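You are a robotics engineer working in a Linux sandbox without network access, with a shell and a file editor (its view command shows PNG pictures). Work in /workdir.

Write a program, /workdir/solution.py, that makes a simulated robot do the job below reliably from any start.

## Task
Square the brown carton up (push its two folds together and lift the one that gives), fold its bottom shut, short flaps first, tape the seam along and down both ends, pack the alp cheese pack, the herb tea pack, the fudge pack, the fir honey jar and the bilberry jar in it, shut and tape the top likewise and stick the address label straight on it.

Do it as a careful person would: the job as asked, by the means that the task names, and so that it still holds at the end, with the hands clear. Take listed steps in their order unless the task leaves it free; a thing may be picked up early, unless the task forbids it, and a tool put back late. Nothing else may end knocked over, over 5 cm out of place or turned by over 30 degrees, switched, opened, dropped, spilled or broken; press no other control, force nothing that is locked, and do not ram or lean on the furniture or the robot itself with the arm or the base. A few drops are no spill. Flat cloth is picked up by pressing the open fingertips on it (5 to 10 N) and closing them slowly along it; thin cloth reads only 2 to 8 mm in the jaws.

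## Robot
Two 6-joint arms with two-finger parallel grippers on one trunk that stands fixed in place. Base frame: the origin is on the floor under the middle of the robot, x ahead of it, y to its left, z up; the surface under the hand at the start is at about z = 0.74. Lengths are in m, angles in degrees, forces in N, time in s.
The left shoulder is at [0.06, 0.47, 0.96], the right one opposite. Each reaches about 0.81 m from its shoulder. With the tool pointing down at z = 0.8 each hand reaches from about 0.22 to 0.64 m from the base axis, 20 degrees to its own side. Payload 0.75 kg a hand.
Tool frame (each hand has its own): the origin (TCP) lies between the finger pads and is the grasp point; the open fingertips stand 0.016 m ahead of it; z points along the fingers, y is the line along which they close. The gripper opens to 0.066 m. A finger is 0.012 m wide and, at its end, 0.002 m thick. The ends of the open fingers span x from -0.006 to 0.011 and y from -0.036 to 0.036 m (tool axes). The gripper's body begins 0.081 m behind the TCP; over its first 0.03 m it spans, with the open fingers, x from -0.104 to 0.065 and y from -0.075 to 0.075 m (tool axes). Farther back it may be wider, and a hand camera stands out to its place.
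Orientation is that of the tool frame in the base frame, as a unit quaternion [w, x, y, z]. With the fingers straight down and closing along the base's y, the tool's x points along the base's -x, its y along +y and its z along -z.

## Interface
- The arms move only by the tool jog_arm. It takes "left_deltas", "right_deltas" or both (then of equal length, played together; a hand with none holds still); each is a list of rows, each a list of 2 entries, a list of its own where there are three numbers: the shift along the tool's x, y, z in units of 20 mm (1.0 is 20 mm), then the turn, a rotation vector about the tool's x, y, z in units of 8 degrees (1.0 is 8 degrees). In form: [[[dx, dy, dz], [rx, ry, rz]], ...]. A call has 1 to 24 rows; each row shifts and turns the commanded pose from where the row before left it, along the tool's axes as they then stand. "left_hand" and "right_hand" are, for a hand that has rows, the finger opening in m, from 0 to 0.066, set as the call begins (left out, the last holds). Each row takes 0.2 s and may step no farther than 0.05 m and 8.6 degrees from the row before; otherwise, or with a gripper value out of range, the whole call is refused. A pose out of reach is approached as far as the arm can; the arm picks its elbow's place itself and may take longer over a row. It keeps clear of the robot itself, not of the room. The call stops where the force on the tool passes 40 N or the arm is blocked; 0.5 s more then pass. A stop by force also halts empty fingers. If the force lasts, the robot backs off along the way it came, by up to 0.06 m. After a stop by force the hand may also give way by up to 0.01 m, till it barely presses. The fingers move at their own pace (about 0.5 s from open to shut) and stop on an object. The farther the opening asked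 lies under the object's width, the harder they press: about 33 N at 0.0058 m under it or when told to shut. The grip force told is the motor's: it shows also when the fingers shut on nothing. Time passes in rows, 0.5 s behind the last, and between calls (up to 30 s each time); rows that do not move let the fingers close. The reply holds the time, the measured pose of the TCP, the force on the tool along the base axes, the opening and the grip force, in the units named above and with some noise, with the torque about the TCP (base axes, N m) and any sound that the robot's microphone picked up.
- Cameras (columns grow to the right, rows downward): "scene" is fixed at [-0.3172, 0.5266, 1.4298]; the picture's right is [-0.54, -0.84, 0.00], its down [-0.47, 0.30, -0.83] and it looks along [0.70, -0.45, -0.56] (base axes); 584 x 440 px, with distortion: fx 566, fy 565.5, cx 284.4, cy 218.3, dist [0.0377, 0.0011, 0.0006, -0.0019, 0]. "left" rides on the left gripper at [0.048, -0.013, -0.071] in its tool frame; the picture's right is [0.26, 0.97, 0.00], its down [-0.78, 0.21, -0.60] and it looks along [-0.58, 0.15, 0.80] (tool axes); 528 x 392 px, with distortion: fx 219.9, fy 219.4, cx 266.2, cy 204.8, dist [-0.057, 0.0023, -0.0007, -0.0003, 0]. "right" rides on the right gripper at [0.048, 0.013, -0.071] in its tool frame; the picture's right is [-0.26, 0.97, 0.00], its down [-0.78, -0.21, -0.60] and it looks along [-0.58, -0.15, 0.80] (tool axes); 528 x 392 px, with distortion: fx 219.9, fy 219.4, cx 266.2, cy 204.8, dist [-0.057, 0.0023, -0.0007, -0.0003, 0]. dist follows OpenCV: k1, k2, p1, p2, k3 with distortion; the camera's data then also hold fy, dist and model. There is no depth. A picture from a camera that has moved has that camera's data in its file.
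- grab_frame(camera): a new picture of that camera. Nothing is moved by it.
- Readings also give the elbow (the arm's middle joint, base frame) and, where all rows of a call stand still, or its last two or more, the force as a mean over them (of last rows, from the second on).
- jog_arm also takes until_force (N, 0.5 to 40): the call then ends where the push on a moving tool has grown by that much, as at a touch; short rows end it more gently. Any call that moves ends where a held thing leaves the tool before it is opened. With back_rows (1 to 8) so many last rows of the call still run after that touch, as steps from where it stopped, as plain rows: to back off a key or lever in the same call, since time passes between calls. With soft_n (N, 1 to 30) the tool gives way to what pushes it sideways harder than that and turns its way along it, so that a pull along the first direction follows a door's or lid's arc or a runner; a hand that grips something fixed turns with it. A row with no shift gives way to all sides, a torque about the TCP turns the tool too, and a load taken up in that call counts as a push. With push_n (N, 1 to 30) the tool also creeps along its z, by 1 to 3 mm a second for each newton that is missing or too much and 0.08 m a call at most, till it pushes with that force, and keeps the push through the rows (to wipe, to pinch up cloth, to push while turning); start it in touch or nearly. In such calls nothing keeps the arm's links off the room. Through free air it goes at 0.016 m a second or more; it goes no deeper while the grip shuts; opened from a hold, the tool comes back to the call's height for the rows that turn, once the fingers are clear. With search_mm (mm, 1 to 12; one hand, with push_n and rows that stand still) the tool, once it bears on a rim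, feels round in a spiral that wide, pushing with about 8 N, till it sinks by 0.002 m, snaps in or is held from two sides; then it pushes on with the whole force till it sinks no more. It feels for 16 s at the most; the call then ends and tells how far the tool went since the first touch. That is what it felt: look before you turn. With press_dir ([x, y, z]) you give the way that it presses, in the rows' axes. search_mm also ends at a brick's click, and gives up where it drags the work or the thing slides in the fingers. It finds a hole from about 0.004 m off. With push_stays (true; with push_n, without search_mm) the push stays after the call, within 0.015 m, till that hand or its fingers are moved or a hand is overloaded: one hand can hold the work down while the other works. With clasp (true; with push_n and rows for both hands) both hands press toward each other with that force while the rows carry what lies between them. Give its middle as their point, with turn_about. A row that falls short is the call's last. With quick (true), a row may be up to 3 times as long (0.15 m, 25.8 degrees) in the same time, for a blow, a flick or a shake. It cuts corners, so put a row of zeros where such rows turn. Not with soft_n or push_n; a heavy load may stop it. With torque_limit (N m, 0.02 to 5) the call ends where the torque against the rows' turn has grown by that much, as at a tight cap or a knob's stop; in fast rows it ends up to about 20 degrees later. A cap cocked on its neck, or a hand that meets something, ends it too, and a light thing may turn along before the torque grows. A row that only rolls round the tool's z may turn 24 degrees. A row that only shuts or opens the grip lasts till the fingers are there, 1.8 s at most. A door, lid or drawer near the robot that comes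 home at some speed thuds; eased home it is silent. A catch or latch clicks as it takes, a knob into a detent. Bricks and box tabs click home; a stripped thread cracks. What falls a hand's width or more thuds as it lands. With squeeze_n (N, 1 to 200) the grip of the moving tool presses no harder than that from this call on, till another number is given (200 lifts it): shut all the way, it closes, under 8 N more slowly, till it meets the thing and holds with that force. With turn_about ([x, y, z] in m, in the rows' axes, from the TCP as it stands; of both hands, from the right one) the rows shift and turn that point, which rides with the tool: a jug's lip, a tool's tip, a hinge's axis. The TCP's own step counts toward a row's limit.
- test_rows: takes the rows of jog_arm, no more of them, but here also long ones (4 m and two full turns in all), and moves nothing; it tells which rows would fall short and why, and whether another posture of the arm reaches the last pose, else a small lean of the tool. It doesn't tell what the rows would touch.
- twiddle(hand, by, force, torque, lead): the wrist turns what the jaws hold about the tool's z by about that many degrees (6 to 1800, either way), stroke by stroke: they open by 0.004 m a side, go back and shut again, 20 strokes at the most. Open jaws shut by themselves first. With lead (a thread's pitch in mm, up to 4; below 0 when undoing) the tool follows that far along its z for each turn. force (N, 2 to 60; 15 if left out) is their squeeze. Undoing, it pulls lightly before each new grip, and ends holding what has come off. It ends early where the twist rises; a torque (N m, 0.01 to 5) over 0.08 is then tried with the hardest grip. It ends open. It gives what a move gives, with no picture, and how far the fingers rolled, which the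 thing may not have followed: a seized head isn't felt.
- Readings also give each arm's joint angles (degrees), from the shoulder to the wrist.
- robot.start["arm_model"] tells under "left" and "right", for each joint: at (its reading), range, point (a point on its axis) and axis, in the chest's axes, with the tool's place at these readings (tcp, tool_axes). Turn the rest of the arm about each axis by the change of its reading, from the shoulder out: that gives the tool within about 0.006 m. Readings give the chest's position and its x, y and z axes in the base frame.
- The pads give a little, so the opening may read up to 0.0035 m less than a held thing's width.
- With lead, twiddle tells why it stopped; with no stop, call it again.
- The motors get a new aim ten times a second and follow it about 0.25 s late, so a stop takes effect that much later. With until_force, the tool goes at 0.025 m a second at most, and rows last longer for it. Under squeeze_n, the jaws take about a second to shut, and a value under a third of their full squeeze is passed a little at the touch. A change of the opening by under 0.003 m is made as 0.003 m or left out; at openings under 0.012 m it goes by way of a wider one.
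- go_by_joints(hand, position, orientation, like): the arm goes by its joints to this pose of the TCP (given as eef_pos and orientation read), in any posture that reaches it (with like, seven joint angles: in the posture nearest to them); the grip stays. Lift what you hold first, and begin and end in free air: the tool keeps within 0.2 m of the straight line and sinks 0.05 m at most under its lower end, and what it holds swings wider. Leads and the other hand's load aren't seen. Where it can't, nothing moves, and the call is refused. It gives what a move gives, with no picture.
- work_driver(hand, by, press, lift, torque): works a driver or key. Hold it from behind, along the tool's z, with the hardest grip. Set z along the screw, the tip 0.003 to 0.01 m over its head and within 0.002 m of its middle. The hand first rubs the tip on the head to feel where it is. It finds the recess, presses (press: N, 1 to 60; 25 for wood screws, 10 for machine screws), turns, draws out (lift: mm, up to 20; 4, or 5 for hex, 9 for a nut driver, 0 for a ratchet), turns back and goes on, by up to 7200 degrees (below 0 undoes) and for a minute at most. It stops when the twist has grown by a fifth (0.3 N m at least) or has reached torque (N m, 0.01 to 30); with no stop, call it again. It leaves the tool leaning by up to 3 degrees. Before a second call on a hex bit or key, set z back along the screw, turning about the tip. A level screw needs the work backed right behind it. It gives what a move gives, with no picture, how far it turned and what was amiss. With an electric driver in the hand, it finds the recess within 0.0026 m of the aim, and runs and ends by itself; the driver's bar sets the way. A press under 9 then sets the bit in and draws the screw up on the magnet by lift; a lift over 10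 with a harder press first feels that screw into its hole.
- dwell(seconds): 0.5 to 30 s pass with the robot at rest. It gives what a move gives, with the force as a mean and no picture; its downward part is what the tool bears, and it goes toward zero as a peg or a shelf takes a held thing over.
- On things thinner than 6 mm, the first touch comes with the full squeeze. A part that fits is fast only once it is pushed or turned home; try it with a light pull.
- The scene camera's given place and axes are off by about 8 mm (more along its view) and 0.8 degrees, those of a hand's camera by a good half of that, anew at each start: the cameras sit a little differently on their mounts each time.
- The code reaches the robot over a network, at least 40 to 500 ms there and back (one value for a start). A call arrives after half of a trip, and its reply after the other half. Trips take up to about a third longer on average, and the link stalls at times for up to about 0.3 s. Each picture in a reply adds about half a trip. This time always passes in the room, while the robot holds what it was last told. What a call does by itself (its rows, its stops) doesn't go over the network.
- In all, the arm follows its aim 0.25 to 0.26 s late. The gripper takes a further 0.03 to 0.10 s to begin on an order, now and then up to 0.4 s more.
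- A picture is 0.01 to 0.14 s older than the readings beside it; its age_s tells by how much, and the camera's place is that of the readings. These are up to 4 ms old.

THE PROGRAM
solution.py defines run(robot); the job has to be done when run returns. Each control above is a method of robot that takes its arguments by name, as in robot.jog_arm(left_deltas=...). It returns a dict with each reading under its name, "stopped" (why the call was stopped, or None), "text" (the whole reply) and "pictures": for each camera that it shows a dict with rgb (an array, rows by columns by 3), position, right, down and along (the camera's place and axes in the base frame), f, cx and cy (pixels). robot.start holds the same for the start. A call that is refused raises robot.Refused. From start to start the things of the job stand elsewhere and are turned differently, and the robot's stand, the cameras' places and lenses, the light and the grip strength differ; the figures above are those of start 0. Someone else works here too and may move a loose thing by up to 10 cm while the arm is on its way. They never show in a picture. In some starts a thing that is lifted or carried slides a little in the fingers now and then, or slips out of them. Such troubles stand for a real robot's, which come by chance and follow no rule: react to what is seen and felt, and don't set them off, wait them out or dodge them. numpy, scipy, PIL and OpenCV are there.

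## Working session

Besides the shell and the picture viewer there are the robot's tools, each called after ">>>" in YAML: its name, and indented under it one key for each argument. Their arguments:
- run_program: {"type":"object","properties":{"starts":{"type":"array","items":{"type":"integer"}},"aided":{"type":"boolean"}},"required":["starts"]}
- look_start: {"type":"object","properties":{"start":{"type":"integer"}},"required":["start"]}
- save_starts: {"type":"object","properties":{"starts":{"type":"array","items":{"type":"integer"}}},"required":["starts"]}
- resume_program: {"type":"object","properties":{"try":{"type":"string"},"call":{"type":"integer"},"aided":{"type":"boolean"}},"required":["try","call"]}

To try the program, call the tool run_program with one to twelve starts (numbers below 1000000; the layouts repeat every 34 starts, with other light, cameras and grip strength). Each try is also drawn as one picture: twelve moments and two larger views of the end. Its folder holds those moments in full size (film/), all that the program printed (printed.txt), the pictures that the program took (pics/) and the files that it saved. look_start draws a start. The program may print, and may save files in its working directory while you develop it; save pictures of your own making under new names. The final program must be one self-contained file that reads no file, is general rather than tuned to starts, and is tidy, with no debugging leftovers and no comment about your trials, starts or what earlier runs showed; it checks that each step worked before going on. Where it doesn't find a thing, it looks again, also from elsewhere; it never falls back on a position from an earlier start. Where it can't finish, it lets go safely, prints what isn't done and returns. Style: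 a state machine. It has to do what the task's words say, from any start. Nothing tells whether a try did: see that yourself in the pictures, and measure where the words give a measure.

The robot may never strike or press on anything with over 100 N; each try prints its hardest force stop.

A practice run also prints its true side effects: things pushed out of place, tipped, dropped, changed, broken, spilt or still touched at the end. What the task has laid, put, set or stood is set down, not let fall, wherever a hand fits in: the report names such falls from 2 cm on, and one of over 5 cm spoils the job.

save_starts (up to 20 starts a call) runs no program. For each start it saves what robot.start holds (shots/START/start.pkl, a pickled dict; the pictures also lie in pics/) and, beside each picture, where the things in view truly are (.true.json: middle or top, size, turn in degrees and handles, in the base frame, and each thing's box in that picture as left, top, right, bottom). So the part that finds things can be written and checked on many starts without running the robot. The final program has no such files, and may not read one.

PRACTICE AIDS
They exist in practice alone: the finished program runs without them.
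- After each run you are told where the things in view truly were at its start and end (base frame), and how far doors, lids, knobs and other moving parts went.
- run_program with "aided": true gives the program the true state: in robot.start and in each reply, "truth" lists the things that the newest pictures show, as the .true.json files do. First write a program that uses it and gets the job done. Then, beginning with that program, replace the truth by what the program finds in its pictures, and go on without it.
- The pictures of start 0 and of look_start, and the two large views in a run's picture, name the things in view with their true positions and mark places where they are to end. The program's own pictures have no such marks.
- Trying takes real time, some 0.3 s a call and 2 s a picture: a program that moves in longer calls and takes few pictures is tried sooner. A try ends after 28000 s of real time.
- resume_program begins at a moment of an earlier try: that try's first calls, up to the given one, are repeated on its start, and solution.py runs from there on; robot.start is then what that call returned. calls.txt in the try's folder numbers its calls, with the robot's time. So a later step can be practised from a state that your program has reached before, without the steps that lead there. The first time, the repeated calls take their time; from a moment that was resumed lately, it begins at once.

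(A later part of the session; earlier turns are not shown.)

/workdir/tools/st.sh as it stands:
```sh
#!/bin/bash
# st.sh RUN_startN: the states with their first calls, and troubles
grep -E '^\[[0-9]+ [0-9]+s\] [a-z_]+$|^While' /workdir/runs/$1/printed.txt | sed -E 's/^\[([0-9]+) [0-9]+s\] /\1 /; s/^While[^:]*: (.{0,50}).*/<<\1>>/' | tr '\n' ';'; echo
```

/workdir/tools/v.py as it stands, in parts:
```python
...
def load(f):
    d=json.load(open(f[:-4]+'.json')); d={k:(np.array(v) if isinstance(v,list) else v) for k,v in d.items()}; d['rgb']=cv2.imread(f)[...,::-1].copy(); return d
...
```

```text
truly, at the end (base frame, m): brown carton middle [0.404, 0.066, 0.797], turned -23.0 degrees; address label middle [0.355, -0.051, 0.855], turned 66.0 degrees; red tape gun middle [0.374, -0.392, 0.769], turned -5.0 degrees; label feeder middle [0.345, -0.555, 0.777], turned -94.0 degrees; brown carton back wall middle [0.339, -0.095, 0.797], turned to 91.5 degrees (shut 90.0, open 0.0); brown carton back top flap middle [0.356, -0.055, 0.853], turned to 90.2 degrees (shut 90.0, open 0.0); brown carton right top flap middle [0.443, -0.047, 0.849], turned to 89.9 degrees (shut 90.0, open 0.0); brown carton front top flap middle [0.387, 0.026, 0.853], turned to 90.2 degrees (shut 90.0, open 0.0); brown carton left top flap middle [0.3, 0.017, 0.849], turned to 89.9 degrees (shut 90.0, open 0.0); brown carton right wall middle [0.483, -0.063, 0.797], turned to 88.5 degrees (shut 90.0, open 0.0); brown carton left wall middle [0.26, 0.033, 0.797], turned to 88.5 degrees (shut 90.0, open 0.0)
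truly, parts that move: brown carton left wall turns from 90 (shut) to 0 (open) degrees: 2 at the start, 2 to 135 on the way, 88.5 at the end; brown carton front bottom flap turns from 90 (shut) to 0 (open) degrees: 0 at the start, -0.6 to 90.3 on the way, 90 at the end; brown carton left bottom flap turns from 90 (shut) to 0 (open) degrees: 0 at the start, 0 to 147.6 on the way, 89.8 at the end; brown carton left top flap turns from 90 (shut) to 0 (open) degrees: 0 at the start, -84.7 to 127 on the way, 89.9 at the end; brown carton back bottom flap turns from 90 (shut) to 0 (open) degrees: 0 at the start, -2.5 to 90.3 on the way, 90 at the end; brown carton back wall turns from 90 (shut) to 0 (open) degrees: 178 at the start, 45 to 178 on the way, 91.5 at the end; brown carton right bottom flap turns from 90 (shut) to 0 (open) degrees: -0 at the start, -0 to 148.2 on the way, 89.7 at the end; brown carton front top flap turns from 90 (shut) to 0 (open) degrees: 0 at the start, -84.5 to 90.3 on the way, 90.2 at the end

start 130: the program ran to its end; ended at 1357 s after 796 calls; force stops 0; side effects: none; picture: runs/096_start130/film.png
truly, at the start (base frame, m): brown carton middle [0.319, 0.145, 0.742], turned -77.0 degrees; alp cheese pack middle [0.241, 0.441, 0.761], turned -57.0 degrees; brown carton inside top [0.271, 0.134, 0.828], turned -77.0 degrees; herb tea pack middle [0.343, 0.35, 0.762], turned 94.0 degrees; fudge pack middle [0.527, 0.327, 0.756], turned -37.0 degrees; fir honey jar middle [0.378, 0.475, 0.764], turned 175.0 degrees; bilberry jar middle [0.47, 0.528, 0.764], turned 154.0 degrees; address label middle [0.358, -0.372, 0.815], turned -88.0 degrees; brown carton back bottom flap middle [0.261, -0.042, 0.752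], turned to 0.0 degrees (shut 90.0, open 0.0); brown carton back wall middle [0.357, -0.02, 0.752], turned to 178.0 degrees (shut 90.0, open 0.0); brown carton right bottom flap middle [0.272, -0.076, 0.745], turned to -0.0 degrees (shut 90.0, open 0.0); brown carton front bottom flap middle [0.223, 0.123, 0.742], turned to 0.0 degrees (shut 90.0, open 0.0); brown carton left bottom flap middle [0.219, 0.159, 0.749], turned to 0.0 degrees (shut 90.0, open 0.0); brown carton left wall middle [0.311, 0.18, 0.749], turned to 2.0 degrees (shut 90.0, open 0.0); brown carton back top flap middle [0.453, 0.002, 0.752], turned to 0.0 degrees (shut 90.0, open 0.0); brown carton front top flap middle [0.415, 0.167, 0.742], turned to 0.0 degrees (shut 90.0, open 0.0)
truly, at the end (base frame, m): brown carton middle [0.399, 0.074, 0.797], turned -24.0 degrees; address label middle [0.353, -0.043, 0.855], turned 65.0 degrees; label feeder middle [0.384, -0.371, 0.777], turned -88.0 degrees; red tape gun middle [0.461, -0.213, 0.769], turned 7.0 degrees; brown carton back wall middle [0.333, -0.087, 0.797], turned to 91.1 degrees (shut 90.0, open 0.0); brown carton back top flap middle [0.35, -0.047, 0.853], turned to 90.2 degrees (shut 90.0, open 0.0); brown carton front top flap middle [0.382, 0.034, 0.853], turned to 90.2 degrees (shut 90.0, open 0.0); brown carton left top flap middle [0.294, 0.026, 0.849], turned to 90.0 degrees (shut 90.0, open 0.0); brown carton right top flap middle [0.438, -0.039, 0.849], turned to 90.0 degrees (shut 90.0, open 0.0); brown carton left wall middle [0.254, 0.042, 0.797], turned to 88.9 degrees (shut 90.0, open 0.0); brown carton right wall middle [0.478, -0.055, 0.797], turned to 88.9 degrees (shut 90.0, open 0.0)
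truly, parts that move: brown carton back bottom flap turns from 90 (shut) to 0 (open) degrees: 0 at the start, -2.5 to 90.3 on the way, 90 at the end; brown carton back wall turns from 90 (shut) to 0 (open) degrees: 178 at the start, 45 to 178 on the way, 91.1 at the end; brown carton right bottom flap turns from 90 (shut) to 0 (open) degrees: -0 at the start, -0 to 146.2 on the way, 89.7 at the end; brown carton front bottom flap turns from 90 (shut) to 0 (open) degrees: 0 at the start, -1.5 to 90.3 on the way, 90 at the end; brown carton left bottom flap turns from 90 (shut) to 0 (open) degrees: 0 at the start, 0 to 139.1 on the way, 89.7 at the end; brown carton left wall turns from 90 (shut) to 0 (open) degrees: 2 at the start, 2 to 135 on the way, 88.9 at the end; brown carton back top flap turns from 90 (shut) to 0 (open) degrees: 0 at the start, -84.2 to 90.3 on the way, 90.2 at the end; brown carton front top flap turns from 90 (shut) to 0 (open) degrees: 0 at the start, -82.5 to 90.3 on the way, 90.2 at the end

start 131: the program ran to its end; ended at 1390 s after 861 calls; force stops 0; side effects: none; picture: runs/096_start131/film.png
truly, at the start (base frame, m): brown carton middle [0.468, -0.015, 0.742], turned -90.0 degrees; alp cheese pack middle [0.37, 0.239, 0.761], turned 99.0 degrees; brown carton inside top [0.418, -0.015, 0.828], turned -90.0 degrees; herb tea pack middle [0.453, 0.2, 0.762], turned -87.0 degrees; fudge pack middle [0.569, 0.336, 0.756], turned -73.0 degrees; fir honey jar middle [0.422, 0.397, 0.764], turned -142.0 degrees; bilberry jar middle [0.623, 0.208, 0.764], turned -100.0 degrees; address label middle [0.443, -0.55, 0.815], turned -90.0 degrees; brown carton back bottom flap middle [0.369, -0.185, 0.752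], turned to 0.0 degrees (shut 90.0, open 0.0); brown carton front bottom flap middle [0.369, -0.015, 0.742], turned to 0.0 degrees (shut 90.0, open 0.0); brown carton right bottom flap middle [0.373, -0.22, 0.745], turned to -0.0 degrees (shut 90.0, open 0.0); brown carton left bottom flap middle [0.373, 0.02, 0.749], turned to 0.0 degrees (shut 90.0, open 0.0); brown carton back wall middle [0.468, -0.185, 0.752], turned to 178.0 degrees (shut 90.0, open 0.0); brown carton left wall middle [0.468, 0.02, 0.749], turned to 2.0 degrees (shut 90.0, open 0.0); brown carton right wall middle [0.468, -0.22, 0.745], turned to 2.0 degrees (shut 90.0, open 0.0); brown carton left top flap middle [0.563, 0.02, 0.749], turned to 0.0 degrees (shut 90.0, open 0.0)
truly, at the end (base frame, m): brown carton middle [0.395, 0.072, 0.797], turned -24.0 degrees; address label middle [0.342, -0.041, 0.855], turned 66.0 degrees; red tape gun middle [0.502, -0.392, 0.769], turned -7.0 degrees; label feeder middle [0.47, -0.551, 0.777], turned -89.0 degrees; brown carton back wall middle [0.326, -0.088, 0.797], turned to 91.2 degrees (shut 90.0, open 0.0); brown carton back top flap middle [0.344, -0.048, 0.853], turned to 90.2 degrees (shut 90.0, open 0.0); brown carton right top flap middle [0.432, -0.041, 0.849], turned to 90.0 degrees (shut 90.0, open 0.0); brown carton front top flap middle [0.377, 0.033, 0.853], turned to 90.2 degrees (shut 90.0, open 0.0); brown carton left top flap middle [0.289, 0.025, 0.849], turned to 90.0 degrees (shut 90.0, open 0.0); brown carton left wall middle [0.249, 0.042, 0.797], turned to 88.8 degrees (shut 90.0, open 0.0); brown carton right wall middle [0.472, -0.058, 0.797], turned to 88.8 degrees (shut 90.0, open 0.0)
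truly, parts that move: brown carton back bottom flap turns from 90 (shut) to 0 (open) degrees: 0 at the start, -2.6 to 90.3 on the way, 90 at the end; brown carton front bottom flap turns from 90 (shut) to 0 (open) degrees: 0 at the start, -0.5 to 90.3 on the way, 90 at the end; brown carton right bottom flap turns from 90 (shut) to 0 (open) degrees: -0 at the start, -0 to 147.9 on the way, 89.7 at the end; brown carton left bottom flap turns from 90 (shut) to 0 (open) degrees: 0 at the start, 0 to 148.6 on the way, 89.8 at the end; brown carton back wall turns from 90 (shut) to 0 (open) degrees: 178 at the start, 45 to 178 on the way, 91.2 at the end; brown carton left wall turns from 90 (shut) to 0 (open) degrees: 2 at the start, 2 to 135 on the way, 88.8 at the end; brown carton right wall turns from 90 (shut) to 0 (open) degrees: 2 at the start, 2 to 135 on the way, 88.8 at the end; brown carton left top flap turns from 90 (shut) to 0 (open) degrees: 0 at the start, -84.9 to 127 on the way, 90 at the end

start 132: the program ran to its end; ended at 1498 s after 812 calls; force stops 0; side effects: none; picture: runs/096_start132/film.png
truly, at the start (base frame, m): brown carton middle [0.368, 0.035, 0.742], turned -90.0 degrees; alp cheese pack middle [0.235, 0.228, 0.761], turned -37.0 degrees; brown carton inside top [0.318, 0.035, 0.828], turned -90.0 degrees; herb tea pack middle [0.355, 0.232, 0.762], turned 34.0 degrees; fudge pack middle [0.521, 0.301, 0.756], turned 38.0 degrees; fir honey jar middle [0.318, 0.436, 0.764], turned -114.0 degrees; bilberry jar middle [0.416, 0.421, 0.764], turned 85.0 degrees; address label middle [0.343, -0.5, 0.815], turned -90.0 degrees; brown carton back wall middle [0.368, -0.135, 0.752], turned to 178.0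 degrees (shut 90.0, open 0.0); brown carton left wall middle [0.368, 0.07, 0.749], turned to 2.0 degrees (shut 90.0, open 0.0); brown carton front bottom flap middle [0.269, 0.035, 0.742], turned to 0.0 degrees (shut 90.0, open 0.0); brown carton back bottom flap middle [0.269, -0.135, 0.752], turned to 0.0 degrees (shut 90.0, open 0.0); brown carton left bottom flap middle [0.273, 0.07, 0.749], turned to 0.0 degrees (shut 90.0, open 0.0); brown carton front top flap middle [0.467, 0.035, 0.742], turned to 0.0 degrees (shut 90.0, open 0.0); brown carton back top flap middle [0.467, -0.135, 0.752], turned to 0.0 degrees (shut 90.0, open 0.0); brown carton left top flap middle [0.463, 0.07, 0.749], turned to 0.0 degrees (shut 90.0, open 0.0)
truly, at the end (base frame, m): brown carton middle [0.393, 0.056, 0.797], turned -25.0 degrees; address label middle [0.343, -0.06, 0.855], turned 64.0 degrees; label feeder middle [0.369, -0.501, 0.777], turned -90.0 degrees; red tape gun middle [0.396, -0.34, 0.769], turned 5.0 degrees; brown carton back wall middle [0.324, -0.103, 0.797], turned to 91.5 degrees (shut 90.0, open 0.0); brown carton back top flap middle [0.342, -0.064, 0.853], turned to 90.2 degrees (shut 90.0, open 0.0); brown carton right top flap middle [0.429, -0.058, 0.849], turned to 89.9 degrees (shut 90.0, open 0.0); brown carton front top flap middle [0.375, 0.017, 0.853], turned to 90.2 degrees (shut 90.0, open 0.0); brown carton right wall middle [0.469, -0.075, 0.797], turned to 88.5 degrees (shut 90.0, open 0.0); brown carton left top flap middle [0.288, 0.01, 0.849], turned to 89.9 degrees (shut 90.0, open 0.0); brown carton back bottom flap middle [0.342, -0.064, 0.742], turned to 90.0 degrees (shut 90.0, open 0.0); brown carton left wall middle [0.248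, 0.028, 0.797], turned to 88.5 degrees (shut 90.0, open 0.0)
truly, parts that move: brown carton back wall turns from 90 (shut) to 0 (open) degrees: 178 at the start, 45 to 178 on the way, 91.5 at the end; brown carton left wall turns from 90 (shut) to 0 (open) degrees: 2 at the start, 2 to 135 on the way, 88.5 at the end; brown carton front bottom flap turns from 90 (shut) to 0 (open) degrees: 0 at the start, 0 to 90.3 on the way, 90 at the end; brown carton back bottom flap turns from 90 (shut) to 0 (open) degrees: 0 at the start, -2.5 to 90.3 on the way, 90 at the end; brown carton left bottom flap turns from 90 (shut) to 0 (open) degrees: 0 at the start, 0 to 145.9 on the way, 89.7 at the end; brown carton front top flap turns from 90 (shut) to 0 (open) degrees: 0 at the start, -80.5 to 90.3 on the way, 90.2 at the end; brown carton back top flap turns from 90 (shut) to 0 (open) degrees: 0 at the start, -87.5 to 90.3 on the way, 90.2 at the end; brown carton left top flap turns from 90 (shut) to 0 (open) degrees: 0 at the start, -86.6 to 127 on the way, 89.9 at the end

start 133: the program ran to its end; ended at 1360 s after 795 calls; force stops 0; side effects: none; picture: runs/096_start133/film.png
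truly, at the start (base frame, m): alp cheese pack middle [0.582, 0.325, 0.761], turned -116.0 degrees; brown carton inside top [0.398, -0.016, 0.828], turned -98.0 degrees; herb tea pack middle [0.454, 0.194, 0.762], turned 124.0 degrees; fudge pack middle [0.653, 0.135, 0.756], turned -7.0 degrees; fir honey jar middle [0.434, 0.41, 0.764], turned -169.0 degrees; bilberry jar middle [0.4, 0.32, 0.764], turned -57.0 degrees; address label middle [0.563, -0.563, 0.815], turned -80.0 degrees; brown carton back bottom flap middle [0.326, -0.178, 0.752], turned to 0.0 degrees (shut 90.0, open 0.0); brown carton front bottom flap middle [0.349, -0.01, 0.742], turned to 0.0 degrees (shut 90.0, open 0.0); brown carton left bottom flap middle [0.358, 0.025, 0.749], turned to 0.0 degrees (shut 90.0, open 0.0); brown carton back wall middle [0.424, -0.192, 0.752], turned to 178.0 degrees (shut 90.0, open 0.0); brown carton right bottom flap middle [0.325, -0.213, 0.745], turned to -0.0 degrees (shut 90.0, open 0.0); brown carton left wall middle [0.452, 0.012, 0.749], turned to 2.0 degrees (shut 90.0, open 0.0); brown carton right wall middle [0.419, -0.227, 0.745], turned to 2.0 degrees (shut 90.0, open 0.0); brown carton back top flap middle [0.522, -0.205, 0.752], turned to 0.0 degrees (shut 90.0, open 0.0); brown carton front top flap middle [0.545, -0.037, 0.742], turned to 0.0 degrees (shut 90.0, open 0.0)
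truly, at the end (base frame, m): brown carton middle [0.398, 0.066, 0.797], turned -22.0 degrees; address label middle [0.351, -0.051, 0.855], turned 66.0 degrees; red tape gun middle [0.506, -0.393, 0.769], turned -7.0 degrees; brown carton back wall middle [0.335, -0.096, 0.797], turned to 91.0 degrees (shut 90.0, open 0.0); brown carton back top flap middle [0.351, -0.056, 0.853], turned to 90.2 degrees (shut 90.0, open 0.0); label feeder middle [0.589, -0.559, 0.777], turned -80.0 degrees; brown carton front top flap middle [0.381, 0.026, 0.853], turned to 90.2 degrees (shut 90.0, open 0.0); brown carton right top flap middle [0.439, -0.046, 0.849], turned to 89.9 degrees (shut 90.0, open 0.0); brown carton left top flap middle [0.294, 0.015, 0.849], turned to 89.9 degrees (shut 90.0, open 0.0); brown carton left wall middle [0.253, 0.031, 0.797], turned to 89.0 degrees (shut 90.0, open 0.0)
truly, parts that move: brown carton back bottom flap turns from 90 (shut) to 0 (open) degrees: 0 at the start, -2.5 to 90.3 on the way, 90 at the end; brown carton front bottom flap turns from 90 (shut) to 0 (open) degrees: 0 at the start, -1.5 to 90.3 on the way, 90 at the end; brown carton left bottom flap turns from 90 (shut) to 0 (open) degrees: 0 at the start, 0 to 139.7 on the way, 89.8 at the end; brown carton back wall turns from 90 (shut) to 0 (open) degrees: 178 at the start, 45 to 178 on the way, 91 at the end; brown carton right bottom flap turns from 90 (shut) to 0 (open) degrees: -0 at the start, -0 to 148 on the way, 89.7 at the end; brown carton left wall turns from 90 (shut) to 0 (open) degrees: 2 at the start, 2 to 135 on the way, 89 at the end; brown carton right wall turns from 90 (shut) to 0 (open) degrees: 2 at the start, 2 to 135 on the way, 89 at the end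; brown carton back top flap turns from 90 (shut) to 0 (open) degrees: 0 at the start, -84.7 to 90.3 on the way, 90.2 at the end

start 134: the program ran to its end; ended at 1258 s after 792 calls; force stops 0; side effects: none; picture: runs/096_start134/film.png
truly, at the start (base frame, m): brown carton middle [0.468, 0.135, 0.742], turned -90.0 degrees; alp cheese pack middle [0.335, 0.383, 0.761], turned 75.0 degrees; brown carton inside top [0.418, 0.135, 0.828], turned -90.0 degrees; herb tea pack middle [0.421, 0.339, 0.762], turned -91.0 degrees; fudge pack middle [0.627, 0.37, 0.756], turned -62.0 degrees; fir honey jar middle [0.37, 0.483, 0.764], turned 115.0 degrees; bilberry jar middle [0.523, 0.304, 0.764], turned 91.0 degrees; address label middle [0.443, -0.4, 0.815], turned -90.0 degrees; brown carton back bottom flap middle [0.369, -0.035, 0.752], turned to 0.0 degrees (shut 90.0, open 0.0); brown carton back wall middle [0.468, -0.035, 0.752], turned to 178.0 degrees (shut 90.0, open 0.0); brown carton front bottom flap middle [0.369, 0.135, 0.742], turned to 0.0 degrees (shut 90.0, open 0.0); brown carton left bottom flap middle [0.373, 0.17, 0.749], turned to 0.0 degrees (shut 90.0, open 0.0); brown carton back top flap middle [0.567, -0.035, 0.752], turned to 0.0 degrees (shut 90.0, open 0.0); brown carton left wall middle [0.468, 0.17, 0.749], turned to 2.0 degrees (shut 90.0, open 0.0); red tape gun middle [0.482, -0.243, 0.769], turned 5.0 degrees; brown carton front top flap middle [0.567, 0.135, 0.742], turned to 0.0 degrees (shut 90.0, open 0.0)
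truly, at the end (base frame, m): brown carton middle [0.404, 0.057, 0.797], turned -27.0 degrees; address label middle [0.346, -0.055, 0.855], turned 62.0 degrees; label feeder middle [0.469, -0.4, 0.777], turned -90.0 degrees; red tape gun middle [0.495, -0.247, 0.769], turned 6.0 degrees; brown carton back wall middle [0.325, -0.097, 0.797], turned to 90.2 degrees (shut 90.0, open 0.0); brown carton back top flap middle [0.344, -0.059, 0.853], turned to 90.2 degrees (shut 90.0, open 0.0); brown carton right top flap middle [0.434, -0.056, 0.849], turned to 90.0 degrees (shut 90.0, open 0.0); brown carton front top flap middle [0.384, 0.019, 0.853], turned to 90.2 degrees (shut 90.0, open 0.0); brown carton left top flap middle [0.295, 0.017, 0.849], turned to 90.0 degrees (shut 90.0, open 0.0); brown carton right wall middle [0.472, -0.076, 0.797], turned to 89.8 degrees (shut 90.0, open 0.0); brown carton left wall middle [0.256, 0.036, 0.797], turned to 89.8 degrees (shut 90.0, open 0.0)
truly, parts that move: brown carton back bottom flap turns from 90 (shut) to 0 (open) degrees: 0 at the start, -2.6 to 90.3 on the way, 90 at the end; brown carton back wall turns from 90 (shut) to 0 (open) degrees: 178 at the start, 45 to 178 on the way, 90.2 at the end; brown carton front bottom flap turns from 90 (shut) to 0 (open) degrees: 0 at the start, 0 to 90.3 on the way, 90 at the end; brown carton left bottom flap turns from 90 (shut) to 0 (open) degrees: 0 at the start, 0 to 148.5 on the way, 89.8 at the end; brown carton back top flap turns from 90 (shut) to 0 (open) degrees: 0 at the start, -84.8 to 90.3 on the way, 90.2 at the end; brown carton left wall turns from 90 (shut) to 0 (open) degrees: 2 at the start, 2 to 135 on the way, 89.8 at the end; brown carton front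 top flap turns from 90 (shut) to 0 (open) degrees: 0 at the start, -82.8 to 90.3 on the way, 90.2 at the end; brown carton left top flap turns from 90 (shut) to 0 (open) degrees: 0 at the start, -83.4 to 127 on the way, 90 at the end
```

```bash
cd /workdir; for s in 121 124; do bash tools/st.sh 096_start$s; done; for s in 125 126 127 128 129 130 131 132 133 134; do echo $s; grep -E '^While' runs/096_start$s/printed.txt | cut -c1-160; done; echo; tail -32 runs/096_start124/printed.txt | cut -c1-200
```

```text
0 survey;40 gather;40 make_room;78 square;111 true_up;<<the right arm has no way to get there.>>;119 true_up;123 stand_up;141 fold_short_flaps;174 fold_long_flaps;192 place_for_taping;211 fetch_gun;<<the arm stopped: stopped in row 8 (right hand): th>>;229 fetch_gun;<<the arm stopped: stopped in row 3 (right hand): th>>;235 fetch_gun;237 tape;<<the carton has got out of the tape gun's reach.>>;248 return_gun;<<no clear route.>>;252 return_gun;<<no clear route.>>;256 return_gun;<<the arm stopped: stopped in row 10 (right hand): t>>;263 return_gun;<<the arm stopped: stopped in row 12 (right hand): t>>;270 give_up;281 end;
0 survey;40 gather;40 make_room;75 square;107 true_up;111 stand_up;<<the left arm has no way to get there.>>;116 find_fallen;120 true_up;124 stand_up;<<the left arm has no way to get there.>>;129 find_fallen;133 true_up;137 stand_up;<<the left arm has no way to get there.>>;142 find_fallen;146 true_up;150 stand_up;<<the left arm has no way to get there.>>;155 give_up;156 end;
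125
126
127
128
129
While trying to bring the goods within easy reach: the arm stopped: stopped in row 7 (left hand): the held thing left the tool; the commanded pose is now the me
While trying to peel the label off: a pose was out of reach.
While trying to peel the label off: a pose was out of reach.
130
131
While trying to take up the goods: the alp cheese pack has been moved.
While trying to take up the goods: the alp cheese pack has been moved.
While trying to take up the goods: the bilberry jar has been moved.
132
While trying to take up the goods: the bilberry jar has been moved.
133
134

[124 196s] box [0.413 -0.019 0.828] az 68 sh 91 [-0 1 -0 1] sup 0.94 | true [0.408 -0.017 0.829] az 68 up -0.00 bW89 lW91 rW91
[124 196s] box [0.413 -0.019 0.828] az 68 sh 91 [-0 1 -0 1] sup 0.94 | true [0.408 -0.017 0.829] az 68 up -0.00 bW89 lW91 rW91
[124 196s] stand_up
While trying to stand it on end: the left arm has no way to get there.
[125 200s] TROUBLE [('stand_up', 1895), ('carry_carton', 1877), ('choose', 1207)]
[129 204s] find_fallen
[133 207s] box [0.413 -0.019 0.828] az 68 sh 91 [-0 2 -0 2] sup 0.93 | true [0.408 -0.017 0.829] az 68 up -0.00 bW89 lW91 rW91
[133 207s] box [0.427 -0.004 0.826] az 158 sh 77 [-2 -0 1 -1] sup 0.43 | true [0.408 -0.017 0.829] az 68 up -0.00 bW89 lW91 rW91
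[133 207s] box [0.365 0 0.882] az 67 sh 91 [-1 -1 -0 -11] sup 0.40 | true [0.408 -0.017 0.829] az 68 up -0.00 bW89 lW91 rW91
[133 207s] box [0.381 -0.02 0.882] az 100 sh 88 [-2 2 1 -1] sup 0.18 | true [0.408 -0.017 0.829] az 68 up -0.00 bW89 lW91 rW91
[133 207s] true_up
[137 212s] box [0.413 -0.019 0.828] az 68 sh 90 [0 1 0 1] sup 0.93 | true [0.408 -0.017 0.829] az 68 up 0.00 bW89 lW91 rW91
[137 212s] box [0.413 -0.019 0.828] az 68 sh 91 [0 1 0 1] sup 0.92 | true [0.408 -0.017 0.829] az 68 up 0.00 bW89 lW91 rW91
[137 212s] stand_up
While trying to stand it on end: the left arm has no way to get there.
[138 216s] TROUBLE [('stand_up', 1895), ('carry_carton', 1877), ('choose', 1207)]
[142 220s] find_fallen
[146 223s] box [0.413 -0.019 0.828] az 68 sh 91 [-0 2 0 2] sup 0.93 | true [0.408 -0.017 0.829] az 68 up -0.00 bW89 lW91 rW91
[146 223s] box [0.428 -0.005 0.827] az 158 sh 79 [-2 0 -0 -1] sup 0.42 | true [0.408 -0.017 0.829] az 68 up -0.00 bW89 lW91 rW91
[146 223s] box [0.374 -0.002 0.882] az 62 sh 95 [-2 2 -2 -3] sup 0.38 | true [0.408 -0.017 0.829] az 68 up -0.00 bW89 lW91 rW91
[146 223s] box [0.372 -0.005 0.882] az 3 sh 85 [1 -1 1 0] sup 0.30 | true [0.408 -0.017 0.829] az 68 up -0.00 bW89 lW91 rW91
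[146 223s] true_up
[150 228s] box [0.413 -0.019 0.828] az 68 sh 91 [-0 1 0 1] sup 0.94 | true [0.408 -0.017 0.829] az 68 up 0.00 bW89 lW91 rW91
[150 228s] box [0.413 -0.019 0.828] az 67 sh 91 [-0 1 0 1] sup 0.94 | true [0.408 -0.017 0.829] az 68 up 0.00 bW89 lW91 rW91
[150 228s] stand_up
While trying to stand it on end: the left arm has no way to get there.
[151 232s] TROUBLE [('stand_up', 1895), ('carry_carton', 1877), ('choose', 1207)]
[155 236s] give_up
Giving up at the carton's bottom, with 0 of 5 goods packed. Not done: stand it on end, and all that follows it.
[156 239s] end
calls 156 real 363s cpu 39s
                                                                                                                                                                                                        
```

```bash
cd /workdir && grep -n -A60 'fetch_gun' runs/096_start121/printed.txt | head -70 | cut -c1-220; cat tools/calls.py; cat tools/off.py | head -60
```

```text
67:[211 347s] fetch_gun
68-[214 350s] thing tape gun [0.721 -0.381 -38.72 ] ([0.63, -0.252, 0.769], -40.0)
69-[219 360s] confirm tape gun [0.001 -0.002] 0.66 236
70-While trying to take up the tape gun: the arm stopped: stopped in row 8 (right hand): the arm was blocked; the commanded pose is now the measured one.
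71:[225 372s] TROUBLE [('fetch_gun', 2114), ('move', 430), ('play', 397)]
72:[229 377s] fetch_gun
73-While trying to take up the tape gun: the arm stopped: stopped in row 3 (right hand): the force on the tool passed its limit at 40 N (the readings are from after the stop); the commanded pose is now the measured one.
74:[231 380s] TROUBLE [('fetch_gun', 2115), ('move', 430), ('play', 397)]
75:[235 386s] fetch_gun
76-[237 393s] tape
77-[244 404s] box [0.398 -0.068 0.882] az 152 sh 87 [89 51 90 51] sup 0.90 | true [0.393 -0.073 0.881] az 152 up -1.00 bB50 bW92 fB49 lB89 lW88 rB89 rW88
78-[244 404s] gun [57.211 0 0.01 0 -0.001 0.001 -0.972 0.067 -0.174] 0.78 355 true [-191 -30 -20] own [-189 -1 -19] box [393 -73 881] 151 49 F [3 4 -6] [6 -5 -3]
79-While trying to tape the seam: the carton has got out of the tape gun's reach.
80-[244 404s] TROUBLE [('tape', 2213)]
81-[248 410s] return_gun
82-While trying to put the tape gun back: no clear route.
83-[248 410s] TROUBLE [('return_gun', 2125), ('travel', 1173), ('travel', 489)]
84-[252 417s] return_gun
85-While trying to put the tape gun back: no clear route.
86-[252 417s] TROUBLE [('return_gun', 2125), ('travel', 1173), ('travel', 489)]
87-[256 423s] return_gun
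88-While trying to put the tape gun back: the arm stopped: stopped in row 10 (right hand): the force on the tool passed its limit at 40 N (the readings are from after the stop); the commanded pose is now the measured one
89-[259 434s] TROUBLE [('return_gun', 2127), ('move', 430), ('play', 397)]
90-[263 439s] return_gun
91-While trying to put the tape gun back: the arm stopped: stopped in row 12 (right hand): the force on the tool passed its limit at 40 N (the readings are from after the stop); the commanded pose is now the measured one
92-[266 450s] TROUBLE [('return_gun', 2127), ('move', 430), ('play', 397)]
93-[270 455s] give_up
94-[279 477s] thing tape gun [0.71 -0.372 -42.454] ([0.625, -0.236, 0.769], -44.0)
95-Giving up at the carton's bottom, with 0 of 5 goods packed. Not done: put the tape gun back, and all that follows it.
96-[281 488s] end
97-calls 281 real 708s cpu 53s
98-                                                                                                                                                                                                                         
"""calls.py run first last : readings and truth per call"""
import sys,pickle,numpy as np
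np.set_printoptions(precision=3,suppress=True,linewidth=250)
L=pickle.load(open(f'/workdir/runs/{sys.argv[1]}/log.pkl','rb')); a,b=int(sys.argv[2]),int(sys.argv[3]); hs=sys.argv[4].split(',') if len(sys.argv)>4 else ('left','right')
for e in L:
    if a<=e['n']<=b:
        T={t['name'][13:]:t for t in e['truth'] or [] if t['name'].startswith('brown carton')}
        s=' '.join(f"{k[0]}{k.split()[1][0].upper()}{t['now']:.0f}" for k,t in sorted(T.items()) if 'now' in t and abs(t['now'])>1.5)
        c=T.get('')
        print(e['n'],f"{e['t']:.0f}",*[f"{h[0]} {np.array(e[h]['pos'])} F{np.round(e[h]['F']).astype(int)} g{e[h]['gap']*1000:.0f}" for h in hs],c and (c['centre'],c.get('yaw'),c.get('tilt')) or '',s,e['stopped'] or '',e['heard'] or '')
"""offline access to a run's pictures"""
import sys,glob,json,pickle,time,os
exec(''.join(open(f).read() for f in sorted(glob.glob('/workdir/src/p[0-9]_*.py'))))
np.set_printoptions(precision=3,suppress=True,linewidth=220)
def rawpic(f):
    d=json.load(open(f[:-4]+'.json')); d['rgb']=cv2.imread(f)[...,::-1].copy(); return d
class Rig:
    def __init__(s,run):
        s.dir=f'/workdir/runs/{run}'; s.shots=pickle.load(open(s.dir+'/shots.pkl','rb'))
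        files=sorted((f for f in glob.glob(s.dir+'/pics/*.png') if not os.path.basename(f).startswith('000_')),key=lambda f:int(os.path.basename(f).split('_')[0]))
        s.files=files[len(files)-len(s.shots):]
        s.arms=[Arm('left'),Arm('right')]; s.cams=[Camera('left',s.arms[0]),Camera('right',s.arms[1]),Camera('scene')]
        s.truth={t['name']:t for e in s.shots for t in e['truth'] or []}
    def view(s,k):
        e=s.shots[k]
        for a,q,l in zip(s.arms,e['read'],e['load']): a.read=q; a.load=l
        v=View([c for c in s.cams if c.name==e['cam']][0],rawpic(s.files[k]),s.arms,e['gap']); v.truth={t['name']:t for t in e['truth'] or []}; v.n=e['n']; return v
def flat_true(T):
    c=T['brown carton']; a=c['yaw']+90; return np.r_[(vec(*c['centre'])-0.085*heading(a+90))[:2],a]
def draw(v,shapes,colour=None,col=(255,0,255)):
    im=v.rgb[...,::-1].copy()
    if colour: im=(im*(0.35+0.65*v.likeness(colour)[...,None])).astype(np.uint8)
    im[(v.open==0)&(np.indices(v.open.shape).sum(0)%4==0)]=(160,60,0)
    for sh in shapes:
        f,p,w=rim_marks(sh,0.006); loc=placed(np.linalg.inv(v.frame()),sh); P=np.einsum('nk,nkj->nj',p,loc[f]); u=v.pixels(P)
        ok=(P[:,2]>0.02)&(first_hit(loc,v.rays(u))>P[:,2]-0.006)
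        for x,y in u[ok]:
            if 0<=x<im.shape[1]-1 and 0<=y<im.shape[0]-1: cv2.circle(im,(int(round(x*8)),int(round(y*8))),7,col,-1,cv2.LINE_AA,3)
    return im
def sheet(ims,cols,scale=0.6,name='/workdir/tmp/m.png'):
    w,h=int(528*scale),int(392*scale); ims=[cv2.resize(i,(w,h),interpolation=cv2.INTER_AREA) for i in ims]; ims+=[ims[0]*0]*(-len(ims)%cols)
    cv2.imwrite(name,np.vstack([np.hstack(ims[i:i+cols]) for i in range(0,len(ims),cols)]))
def survey(st):
    cal=pickle.load(open('/workdir/tmp/cal.pkl','rb'))[st]; r=Rig(f'044_start{st}')
    for a,o in zip(r.arms,cal[0]): a.offsets=o
    for c,(k,t) in zip(r.cams,cal[1]): c.correction,c.table_colour=k,t
    r.V=[r.view(k) for k in range(len(r.shots))]; r.flat=cal[2]; r.fix=on_table(*cal[2])@np.linalg.inv(on_table(*flat_true(r.truth))); return r
def crop(v,shapes,centre,size=0.2,out=380,colour=None):
    loc=within(v.frame(),centre); u=v.pixels(loc); k=out/(2*size*v.focus[0]/np.linalg.norm(loc)); M=np.array([[k,0,out/2-k*u[0]],[0,k,out/2-k*u[1]]])
    im=v.rgb[...,::-1]
    if colour: im=(im*(0.35+0.65*v.likeness(colour)[...,None])).astype(np.uint8)
    im=cv2.warpAffine(np.ascontiguousarray(im),M,(out,out),flags=cv2.INTER_CUBIC)
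    for sh in shapes:
        f,p,w=rim_marks(sh,size/35); L=placed(np.linalg.inv(v.frame()),sh); P=np.einsum('nk,nkj->nj',p,L[f]); q=v.pixels(P)
        ok=(P[:,2]>0.02)&(first_hit(L,v.rays(q))>P[:,2]-0.004)
        for x,y in np.clip(q[ok]*k+M[:,2],-99,9999): cv2.circle(im,(int(x*8),int(y*8)),7,(255,255,0),-1,cv2.LINE_AA,3)
    return im
def tiles(ims,cols,name='/workdir/tmp/m.png'):
    ims=list(ims)+[ims[0]*0]*(-len(ims)%cols); cv2.imwrite(name,np.vstack([np.hstack(ims[i:i+cols]) for i in range(0,len(ims),cols)]))
def nearest(V,p,n):
    def cost(v):
        loc=within(v.frame(),p); return np.linalg.norm(loc)/v.focus[0]*220+9*(v.sample(v.open,v.pixels(loc)[None])[0]<.9 or loc[2]<0)+0.2*np.linalg.norm(loc[:2])/np.linalg.norm(loc)
    return sorted(V,key=cost)[:n]
import types
def fake(st,cls):
    sys.path.insert(0,'/workdir/tools'); import layouts as LY
    L=pickle.load(open('/workdir/tmp/lay.pkl','rb'))[st]; T={**L['T'],**LY.layout(st)}; c=cls(types.SimpleNamespace(start=pickle.load(open(f'/workdir/shots/{st}/start.pkl','rb'))))
    o,_,_,a=LY.carton(T); c.flat=np.r_[o,a]; c.loose=[]; c.missing=[]
    for g in c.goods+[c.gun,c.label]:
        t=T.get(g.name if g is not c.gun else 'red tape gun')
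```

```bash
cd /workdir && cat > tmp/q.py <<'EOF'
import sys,pickle,numpy as np
np.set_printoptions(precision=3,suppress=True,linewidth=250)
L=pickle.load(open(f'/workdir/runs/{sys.argv[1]}/log.pkl','rb')); a,b=int(sys.argv[2]),int(sys.argv[3]); h=sys.argv[4]
for e in L:
    if a<=e['n']<=b:
        print(e['n'],f"{e['t']:.0f}",np.array(e[h]['pos']),np.round(e[h]['q']).astype(int),'F',np.round(e[h]['F']).astype(int),f"g{e[h]['gap']*1000:.0f}",(e['stopped'] or '')[:70],e['heard'] or '')
EOF
python3 tmp/q.py 096_start121 220 237 right; python3 tmp/q.py 096_start121 256 278 right; sed -n 1,24p runs/096_start121/printed.txt | cut -c1-200; sed -n 1,30p runs/096_start124/printed.txt | cut -c1-200; cat tools/dryall.sh; cat tools/dry.py
```

```text
220 362 [ 0.58  -0.236  0.86 ] [  24   55    0   39    0   88 -118] F [9 4 0] g46  
221 363 [ 0.582 -0.236  0.865] [  24   55    0   38    0   89 -118] F [-2 -1 -2] g46  
222 365 [ 0.586 -0.234  0.782] [  24   60    0   44    0   77 -118] F [2 1 1] g46  
223 367 [ 0.586 -0.234  0.782] [  24   60    0   44    0   77 -118] F [-3  0  5] g22  
224 370 [ 0.591 -0.28   0.92 ] [  20   50    0   38    0   93 -122] F [ 4  2 -7] g22  
225 372 [ 0.567 -0.28   0.957] [  20   46    0   39    1   99 -125] F [7 4 0] g26 stopped in row 8 (right hand): the arm was blocked; the commanded pose 
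226 374 [ 0.57  -0.28   0.961] [  20   46    0   38    1  100 -125] F [-3  0 -8] g24  
227 375 [ 0.57  -0.28   0.961] [  20   46    0   38    1  100 -125] F [-2 -1 -7] g24  
228 376 [ 0.57  -0.28   0.961] [  20   46    0   38    0  100 -125] F [-1  1 -7] g24  
229 377 [ 0.57  -0.28   0.961] [  20   46    0   38    0  100 -125] F [-1  0 -8] g24  
230 379 [ 0.565 -0.285  0.97 ] [  20   45    0   38    0  101 -123] F [26 11 -7] g28  
231 380 [ 0.542 -0.269  0.964] [  22   40    0   48    2   97 -124] F [-6  0 -5] g26 stopped in row 3 (right hand): the force on the tool passed its limit  
232 382 [ 0.546 -0.269  0.965] [  22   41    0   46    2   97 -125] F [ 1  3 -3] g25  
233 384 [ 0.548 -0.274  1.015] [  22   44    0   30    1  110 -123] F [-6 -2 -5] g22  
234 385 [ 0.548 -0.274  1.015] [  22   44    0   30    1  110 -123] F [-5  0 -6] g22  
235 386 [ 0.548 -0.274  1.015] [  22   45    0   30    1  110 -123] F [-5 -2 -5] g22  
236 388 [ 0.559 -0.286  1.02 ] [  20   39    0   38    0  102 -121] F [ 4  8 12] g22  
237 393 [ 0.409 -0.338  1.062] [ 21   5   0  84  -1  94 -40] F [ 5  1 -3] g22  
256 423 [ 0.574 -0.224  1.179] [ 17  37   0  19  24  94 -32] F [ 0  0 -3] g22  
257 427 [ 0.412 -0.34   1.061] [ 20   5   0  84   0  94 -42] F [ 6  2 -2] g22  
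258 432 [ 0.561 -0.29   1.014] [  20   41    0   36    0  103 -120] F [-15  -3   5] g23  
259 434 [ 0.58  -0.269  0.987] [  21   44    0   36    0   97 -118] F [-10  -3   0] g37 stopped in row 10 (right hand): the force on the tool passed its limit 
260 436 [ 0.583 -0.27   0.991] [  21   44    0   35   -1   97 -120] F [-3 -2 -6] g22  
261 437 [ 0.583 -0.27   0.992] [  21   44    0   35   -1   97 -120] F [-4 -1 -5] g22  
262 438 [ 0.583 -0.27   0.992] [  21   44    0   35   -1   97 -120] F [-3 -1 -5] g22  
263 439 [ 0.583 -0.27   0.992] [  21   44    0   35   -1   97 -120] F [-3 -1 -6] g22  
264 443 [ 0.41  -0.339  1.061] [ 20   4   0  85   1  92 -44] F [ 4  3 -2] g22  
265 447 [ 0.564 -0.288  1.004] [  20   41    0   37    0  102 -122] F [-10  -2  -8] g22  
266 450 [ 0.588 -0.26   0.966] [  22   46    0   36    0   94 -119] F [-2  1  2] g29 stopped in row 12 (right hand): the force on the tool passed its limit 
267 452 [ 0.59  -0.261  0.967] [  22   46    0   36    0   94 -119] F [-5 -2 -7] g22  
268 453 [ 0.588 -0.262  1.008] [  22   48    0   24    0  102 -119] F [-3  0 -6] g22  
269 454 [ 0.588 -0.262  1.008] [  22   48    0   24    0  102 -119] F [-3 -1 -6] g22  
270 455 [ 0.588 -0.262  1.008] [  22   48    0   24    0  102 -119] F [-2 -1 -5] g22  
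271 460 [ 0.408 -0.337  1.064] [ 21   4   0  85   0  94 -42] F [ 6  3 -2] g22  
272 464 [ 0.563 -0.289  1.002] [  20   42    0   37    0  102 -122] F [-10  -4  -8] g22  
273 470 [ 0.594 -0.234  0.805] [  24   60    0   42    0   79 -118] F [2 2 4] g22  
274 471 [ 0.595 -0.233  0.791] [  24   60    0   42   -1   77 -118] F [2 3 4] g22  
275 473 [ 0.585 -0.235  0.77 ] [  24   63    0   42    0   78 -118] F [-3 -3  1] g46  
276 475 [ 0.585 -0.235  0.857] [  24   57    0   36    0   90 -118] F [ 0  0 -3] g46  
277 477 [ 0.602 -0.265  0.943] [  23   41    0   52   -8   77 -125] F [8 4 1] g66  
[0 0s] survey
[40 54s] gather
[40 54s] make_room
[43 66s] thing tape gun [0.705 -0.228 0.342] ([0.55, -0.18, 0.769], -1.0)
[47 69s] flat [0.465 0.111 5.154] 0.67
[47 69s] box [0.466 0.111 0.746] az 95 sh 3 [0 -0 -0 1] sup 0.92 | true [0.459 0.091 0.744] az 95 up -0.40 bW178 lW2 rW2
[47 69s] box [0.466 0.111 0.745] az 95 sh 2 [0 -1 -1 1] sup 0.91 | true [0.459 0.091 0.744] az 95 up -0.40 bW178 lW2 rW2
[51 90s] confirm tape gun [-0.002 0.001] 0.87 289
[59 105s] thing tape gun [0.718 -0.381 -39.41 ] ([0.63, -0.252, 0.769], -40.0)
[63 108s] confirm carton [-0.001 -0 ] 0.67 143
[78 125s] flat [0.465 0.097 5.422] 0.77
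[78 125s] square
[78 125s] dict_values([(0.025, 35, -20, 0), (-0.018, 0, -20, 0, 15)])
[82 130s] confirm carton [-0.002 -0.001] 0.66 187
[88 137s] table [0 0 -0.001] [0 0 -0.004]
[91 142s] right high 0.0025895735538228326
[93 145s] ahead -0.0017149428376713335 -0.0005791520701995821 [0.466 -0.077 0.754]
[97 151s] lag 0.0007 29.6
[103 159s] press 6 [2.8 0.8 8.1]
[104 160s] press 9 [1.2 -2.2 11.9]
[105 162s] press 12 [3.4 -1.5 16.6]
[111 185s] true_up
[115 188s] box [0.462 0.111 0.828] az 90 sh 87 [-0 1 0 0] sup 0.95 | true [0.46 0.105 0.828] az 89 up -0.00 bW94 lW86 rW86
[115 188s] box [0.462 0.111 0.828] az 90 sh 87 [-0 1 0 0] sup 0.94 | true [0.46 0.105 0.828] az 89 up -0.00 bW94 lW86 rW86
[0 0s] survey
[40 53s] gather
[40 53s] make_room
[43 68s] thing tape gun [0.566 -0.29 -0.19 ] ([0.413, -0.234, 0.769], 0.0)
[47 71s] flat [0.354 0.025 13.676] 0.7
[47 71s] box [0.355 0.026 0.745] az 104 sh 2 [-0 -1 -1 1] sup 0.89 | true [0.364 0.042 0.701] az 104 up 0.35 bW178 lW2
[47 71s] box [0.355 0.026 0.745] az 104 sh 2 [-0 -2 -1 1] sup 0.88 | true [0.364 0.042 0.701] az 104 up 0.35 bW178 lW2
[51 84s] confirm tape gun [-0 0.001] 0.74 525
[59 96s] thing tape gun [0.536 -0.347 -7.727] ([0.39, -0.272, 0.769], -7.0)
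[63 101s] confirm carton [-0.001 -0.001] 0.73 192
[75 120s] flat [0.436 0.017 -22.328] 0.92
[75 120s] square
[75 120s] dict_values([(-0.025, 35, 0, 180), (-0.018, 0, 0, 0, 15)])
[79 123s] confirm carton [-0.001 0 ] 0.82 252
[85 131s] table [0 0 0.001] [0 0 -0.001]
[88 136s] right high -0.00016843827058354854
[90 139s] ahead -0.0033733914364736284 0.0036153063371826923 [0.356 -0.134 0.756]
[94 145s] lag -0.0022 31.6
[100 153s] press 6 [1.8 0.2 6.9]
[101 154s] press 9 [3.5 -1.5 12.6]
[102 156s] press 12 [3.5 -2.5 17 ]
[107 175s] true_up
[111 178s] box [0.413 -0.019 0.828] az 68 sh 91 [-0 0 -0 1] sup 0.94 | true [0.408 -0.017 0.829] az 68 up 0.00 bW89 lW91 rW91
[111 178s] box [0.413 -0.019 0.828] az 68 sh 91 [-0 1 -0 1] sup 0.94 | true [0.408 -0.017 0.829] az 68 up 0.00 bW89 lW91 rW91
[111 178s] stand_up
While trying to stand it on end: the left arm has no way to get there.
[112 183s] TROUBLE [('stand_up', 1895), ('carry_carton', 1877), ('choose', 1207)]
[116 188s] find_fallen
[120 191s] box [0.413 -0.019 0.828] az 68 sh 91 [0 1 0 2] sup 0.94 | true [0.408 -0.017 0.829] az 68 up -0.00 bW89 lW91 rW91
[120 191s] box [0.423 -0.042 0.828] az 157 sh 87 [-3 -2 -4 0] sup 0.39 | true [0.408 -0.017 0.829] az 68 up -0.00 bW89 lW91 rW91
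#!/bin/bash
cd /workdir; export OMP_NUM_THREADS=1 OPENBLAS_NUM_THREADS=1; L=${@:-$(seq 0 33)}
echo $L | tr ' ' '\n' | xargs -P2 -n3 python3 tools/dry.py 2>&1 | sort -n > tmp/dry.txt; cat tmp/dry.txt
"""dry.py starts... : the whole job with perfect tracking and no perception, to find planning failures"""
import sys; sys.path.insert(0,'/workdir/tools')
exec(open('/workdir/tools/off.py').read())
import traceback
QUIET=os.environ.get('V') is None
_say=say
def say(*a):
    if not QUIET: _say(*a)
true_box=wall=lambda *a:''; true_gun=true_thing=true_label=lambda *a:''
class Refused(Exception): pass
def dry(st,jitter=0):
    c=fake(st,Job); b=c.body; c.robot=types.SimpleNamespace(Refused=Refused); rng=np.random.default_rng(st+100*jitter); notes=[]; c.gun_home=None
    c.minm=99
    def send(states,options):
        for arm,rows in states.items():
            m=arm.joints(arm.tool(rows[:,:6]))[1].min(); c.minm=min(c.minm,m)
            arm.sent,arm.aim,arm.drift,arm.push=np.split(rows[-1],[6,12,18]); arm.read=arm.aim.copy()
        b.reply['time']+=0.2*len(rows)+0.6
    b.send=send; b.reply=dict(time=0); b.force=lambda arm:-1.5*arm.push*(arm is b.right); b.feel=lambda d,*a:{arm:-0.004*Z for arm in d}
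    for a in c.arms: a.read=a.aim=SURVEY[-1].copy(); a.sent=a.aim.copy()
    def opening(arm):
        if arm.gap>0: return arm.gap
        if c.taken and arm is c.left: return 2*c.taken.high[1]
        return 0.02 if arm is c.right else 0.003
    b.opening=opening; c.snap=lambda *n:[None]*len(n); c.confirm=lambda *a:None
    def find_lying():
        centre=c.carton.frame[:3,3] if c.carton else on_table(*c.flat)[:3,3]; c.look_round(centre,0.36)
        if c.carton: c.carton=Carton(c.carton.frame,91); c.flat=flat_of(c.carton)
    c.find_lying=find_lying
    def find_carton(*a,**k):
        if jitter and c.moved: c.carton.frame=pose(c.carton.frame[:3,3]+(*rng.normal(0,0.004,2),0),spin(Z,rng.normal(0,1.5))@c.carton.frame[:3,:3])
        c.moved=False
    c.find_carton=find_carton; c.moved=False
    def flap_angle(s,views,flap,angles):
        if flap%2==0 and c.state=='fold_short_flaps' and not c.upright and s.upper[flap]>60 and jitter%2: return 76
        return s.upper[flap]
    Carton.flap_angle=flap_angle; Thing.find=lambda s,*a:True
    globals()['fit']=lambda views,model,colour,start,*a,**k:Fit(vec(*start),0,0.9,99)
    globals()['stripe_contrast']=lambda v,f,p,n:np.ones(len(p))
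    def round_edge(stages,force,passed):
        for s in stages:
            c.roll([s],force,rest=0)
            if s[0]>0.146 or s[0]<0 and s[1]>0.01: return True
    c.round_edge=round_edge
    _roll=c.roll
    def roll(stages,*a,**k):
        c.swerve=-0.8*wrist_flex(stages[-1][2]); return _roll(stages,*a,**k)
    c.roll=roll
    _sl=c.slide; c.slide=lambda g:(notes.append('slide'),_sl(g))[1]
    _pa=c.put_aside; c.put_aside=lambda:(notes.append('aside:'+c.taken.name[:4]),_pa())[1]
    c.state='gather'; f0=c.flat.copy(); t0=time.process_time()
    while c.state!='done':
        s=c.state; c.minm=99; c.moved=s in('stand_up','turn_over','fold_long_flaps','splay'); say('##',s)
        try: nxt=getattr(c,s)()
        except Trouble as e:
            notes.append(f"FAIL {s}{int(c.upright)}/{c.packed}: {e} {[f.name for f in traceback.extract_tb(e.__traceback__)][2:5]}"); break
        if c.minm<-5: notes.append(f'{s}{int(c.upright)} m{c.minm:.0f}')
        if s=='make_room' and (c.flat!=f0).any(): notes.append(f'drag{((c.flat-f0)*(100,100,1)).round()}'.replace('. ',' '))
        if s=='peel_label' and c.pinch[:2]!=(-65,35): notes.append(str(c.pinch))
        if s=='place_for_taping': f=c.carton.frame; notes.append(f"({f[0,3]*100:.0f},{f[1,3]*100:.0f},{azimuth(f[:3,0]):.0f} c{c.taping_costs([f])[0]:.1f} s{c.standing_costs([f])[0]:.1f} g{crowding(footprints([f]),gun_room(c.gun))[0]:.1f})")
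        if s in('make_room','return_gun','tidy_gun') and (s!='return_gun' or c.upright):
            off=np.linalg.inv(c.gun_home.block.frame)@c.gun.block.frame; t=f"gun{np.linalg.norm(off[:2,3])*100:.1f}/{azimuth(off[:3,0]):.0f}"
            if t!='gun0.0/0' and t!='gun0.0/-0' and (s!='tidy_gun' or t!=lastg): notes.append(s[0]+t)
            lastg=t
        if s==os.environ.get('U'): break
        order=[*STATES,'done']; c.state=nxt or order[order.index(s)+1]
    print(st,f'{time.process_time()-t0:.0f}s',*notes,flush=True); return c
if __name__=='__main__':
    for st in sys.argv[1:]: dry(int(st),int(os.environ.get('J',0)))
```

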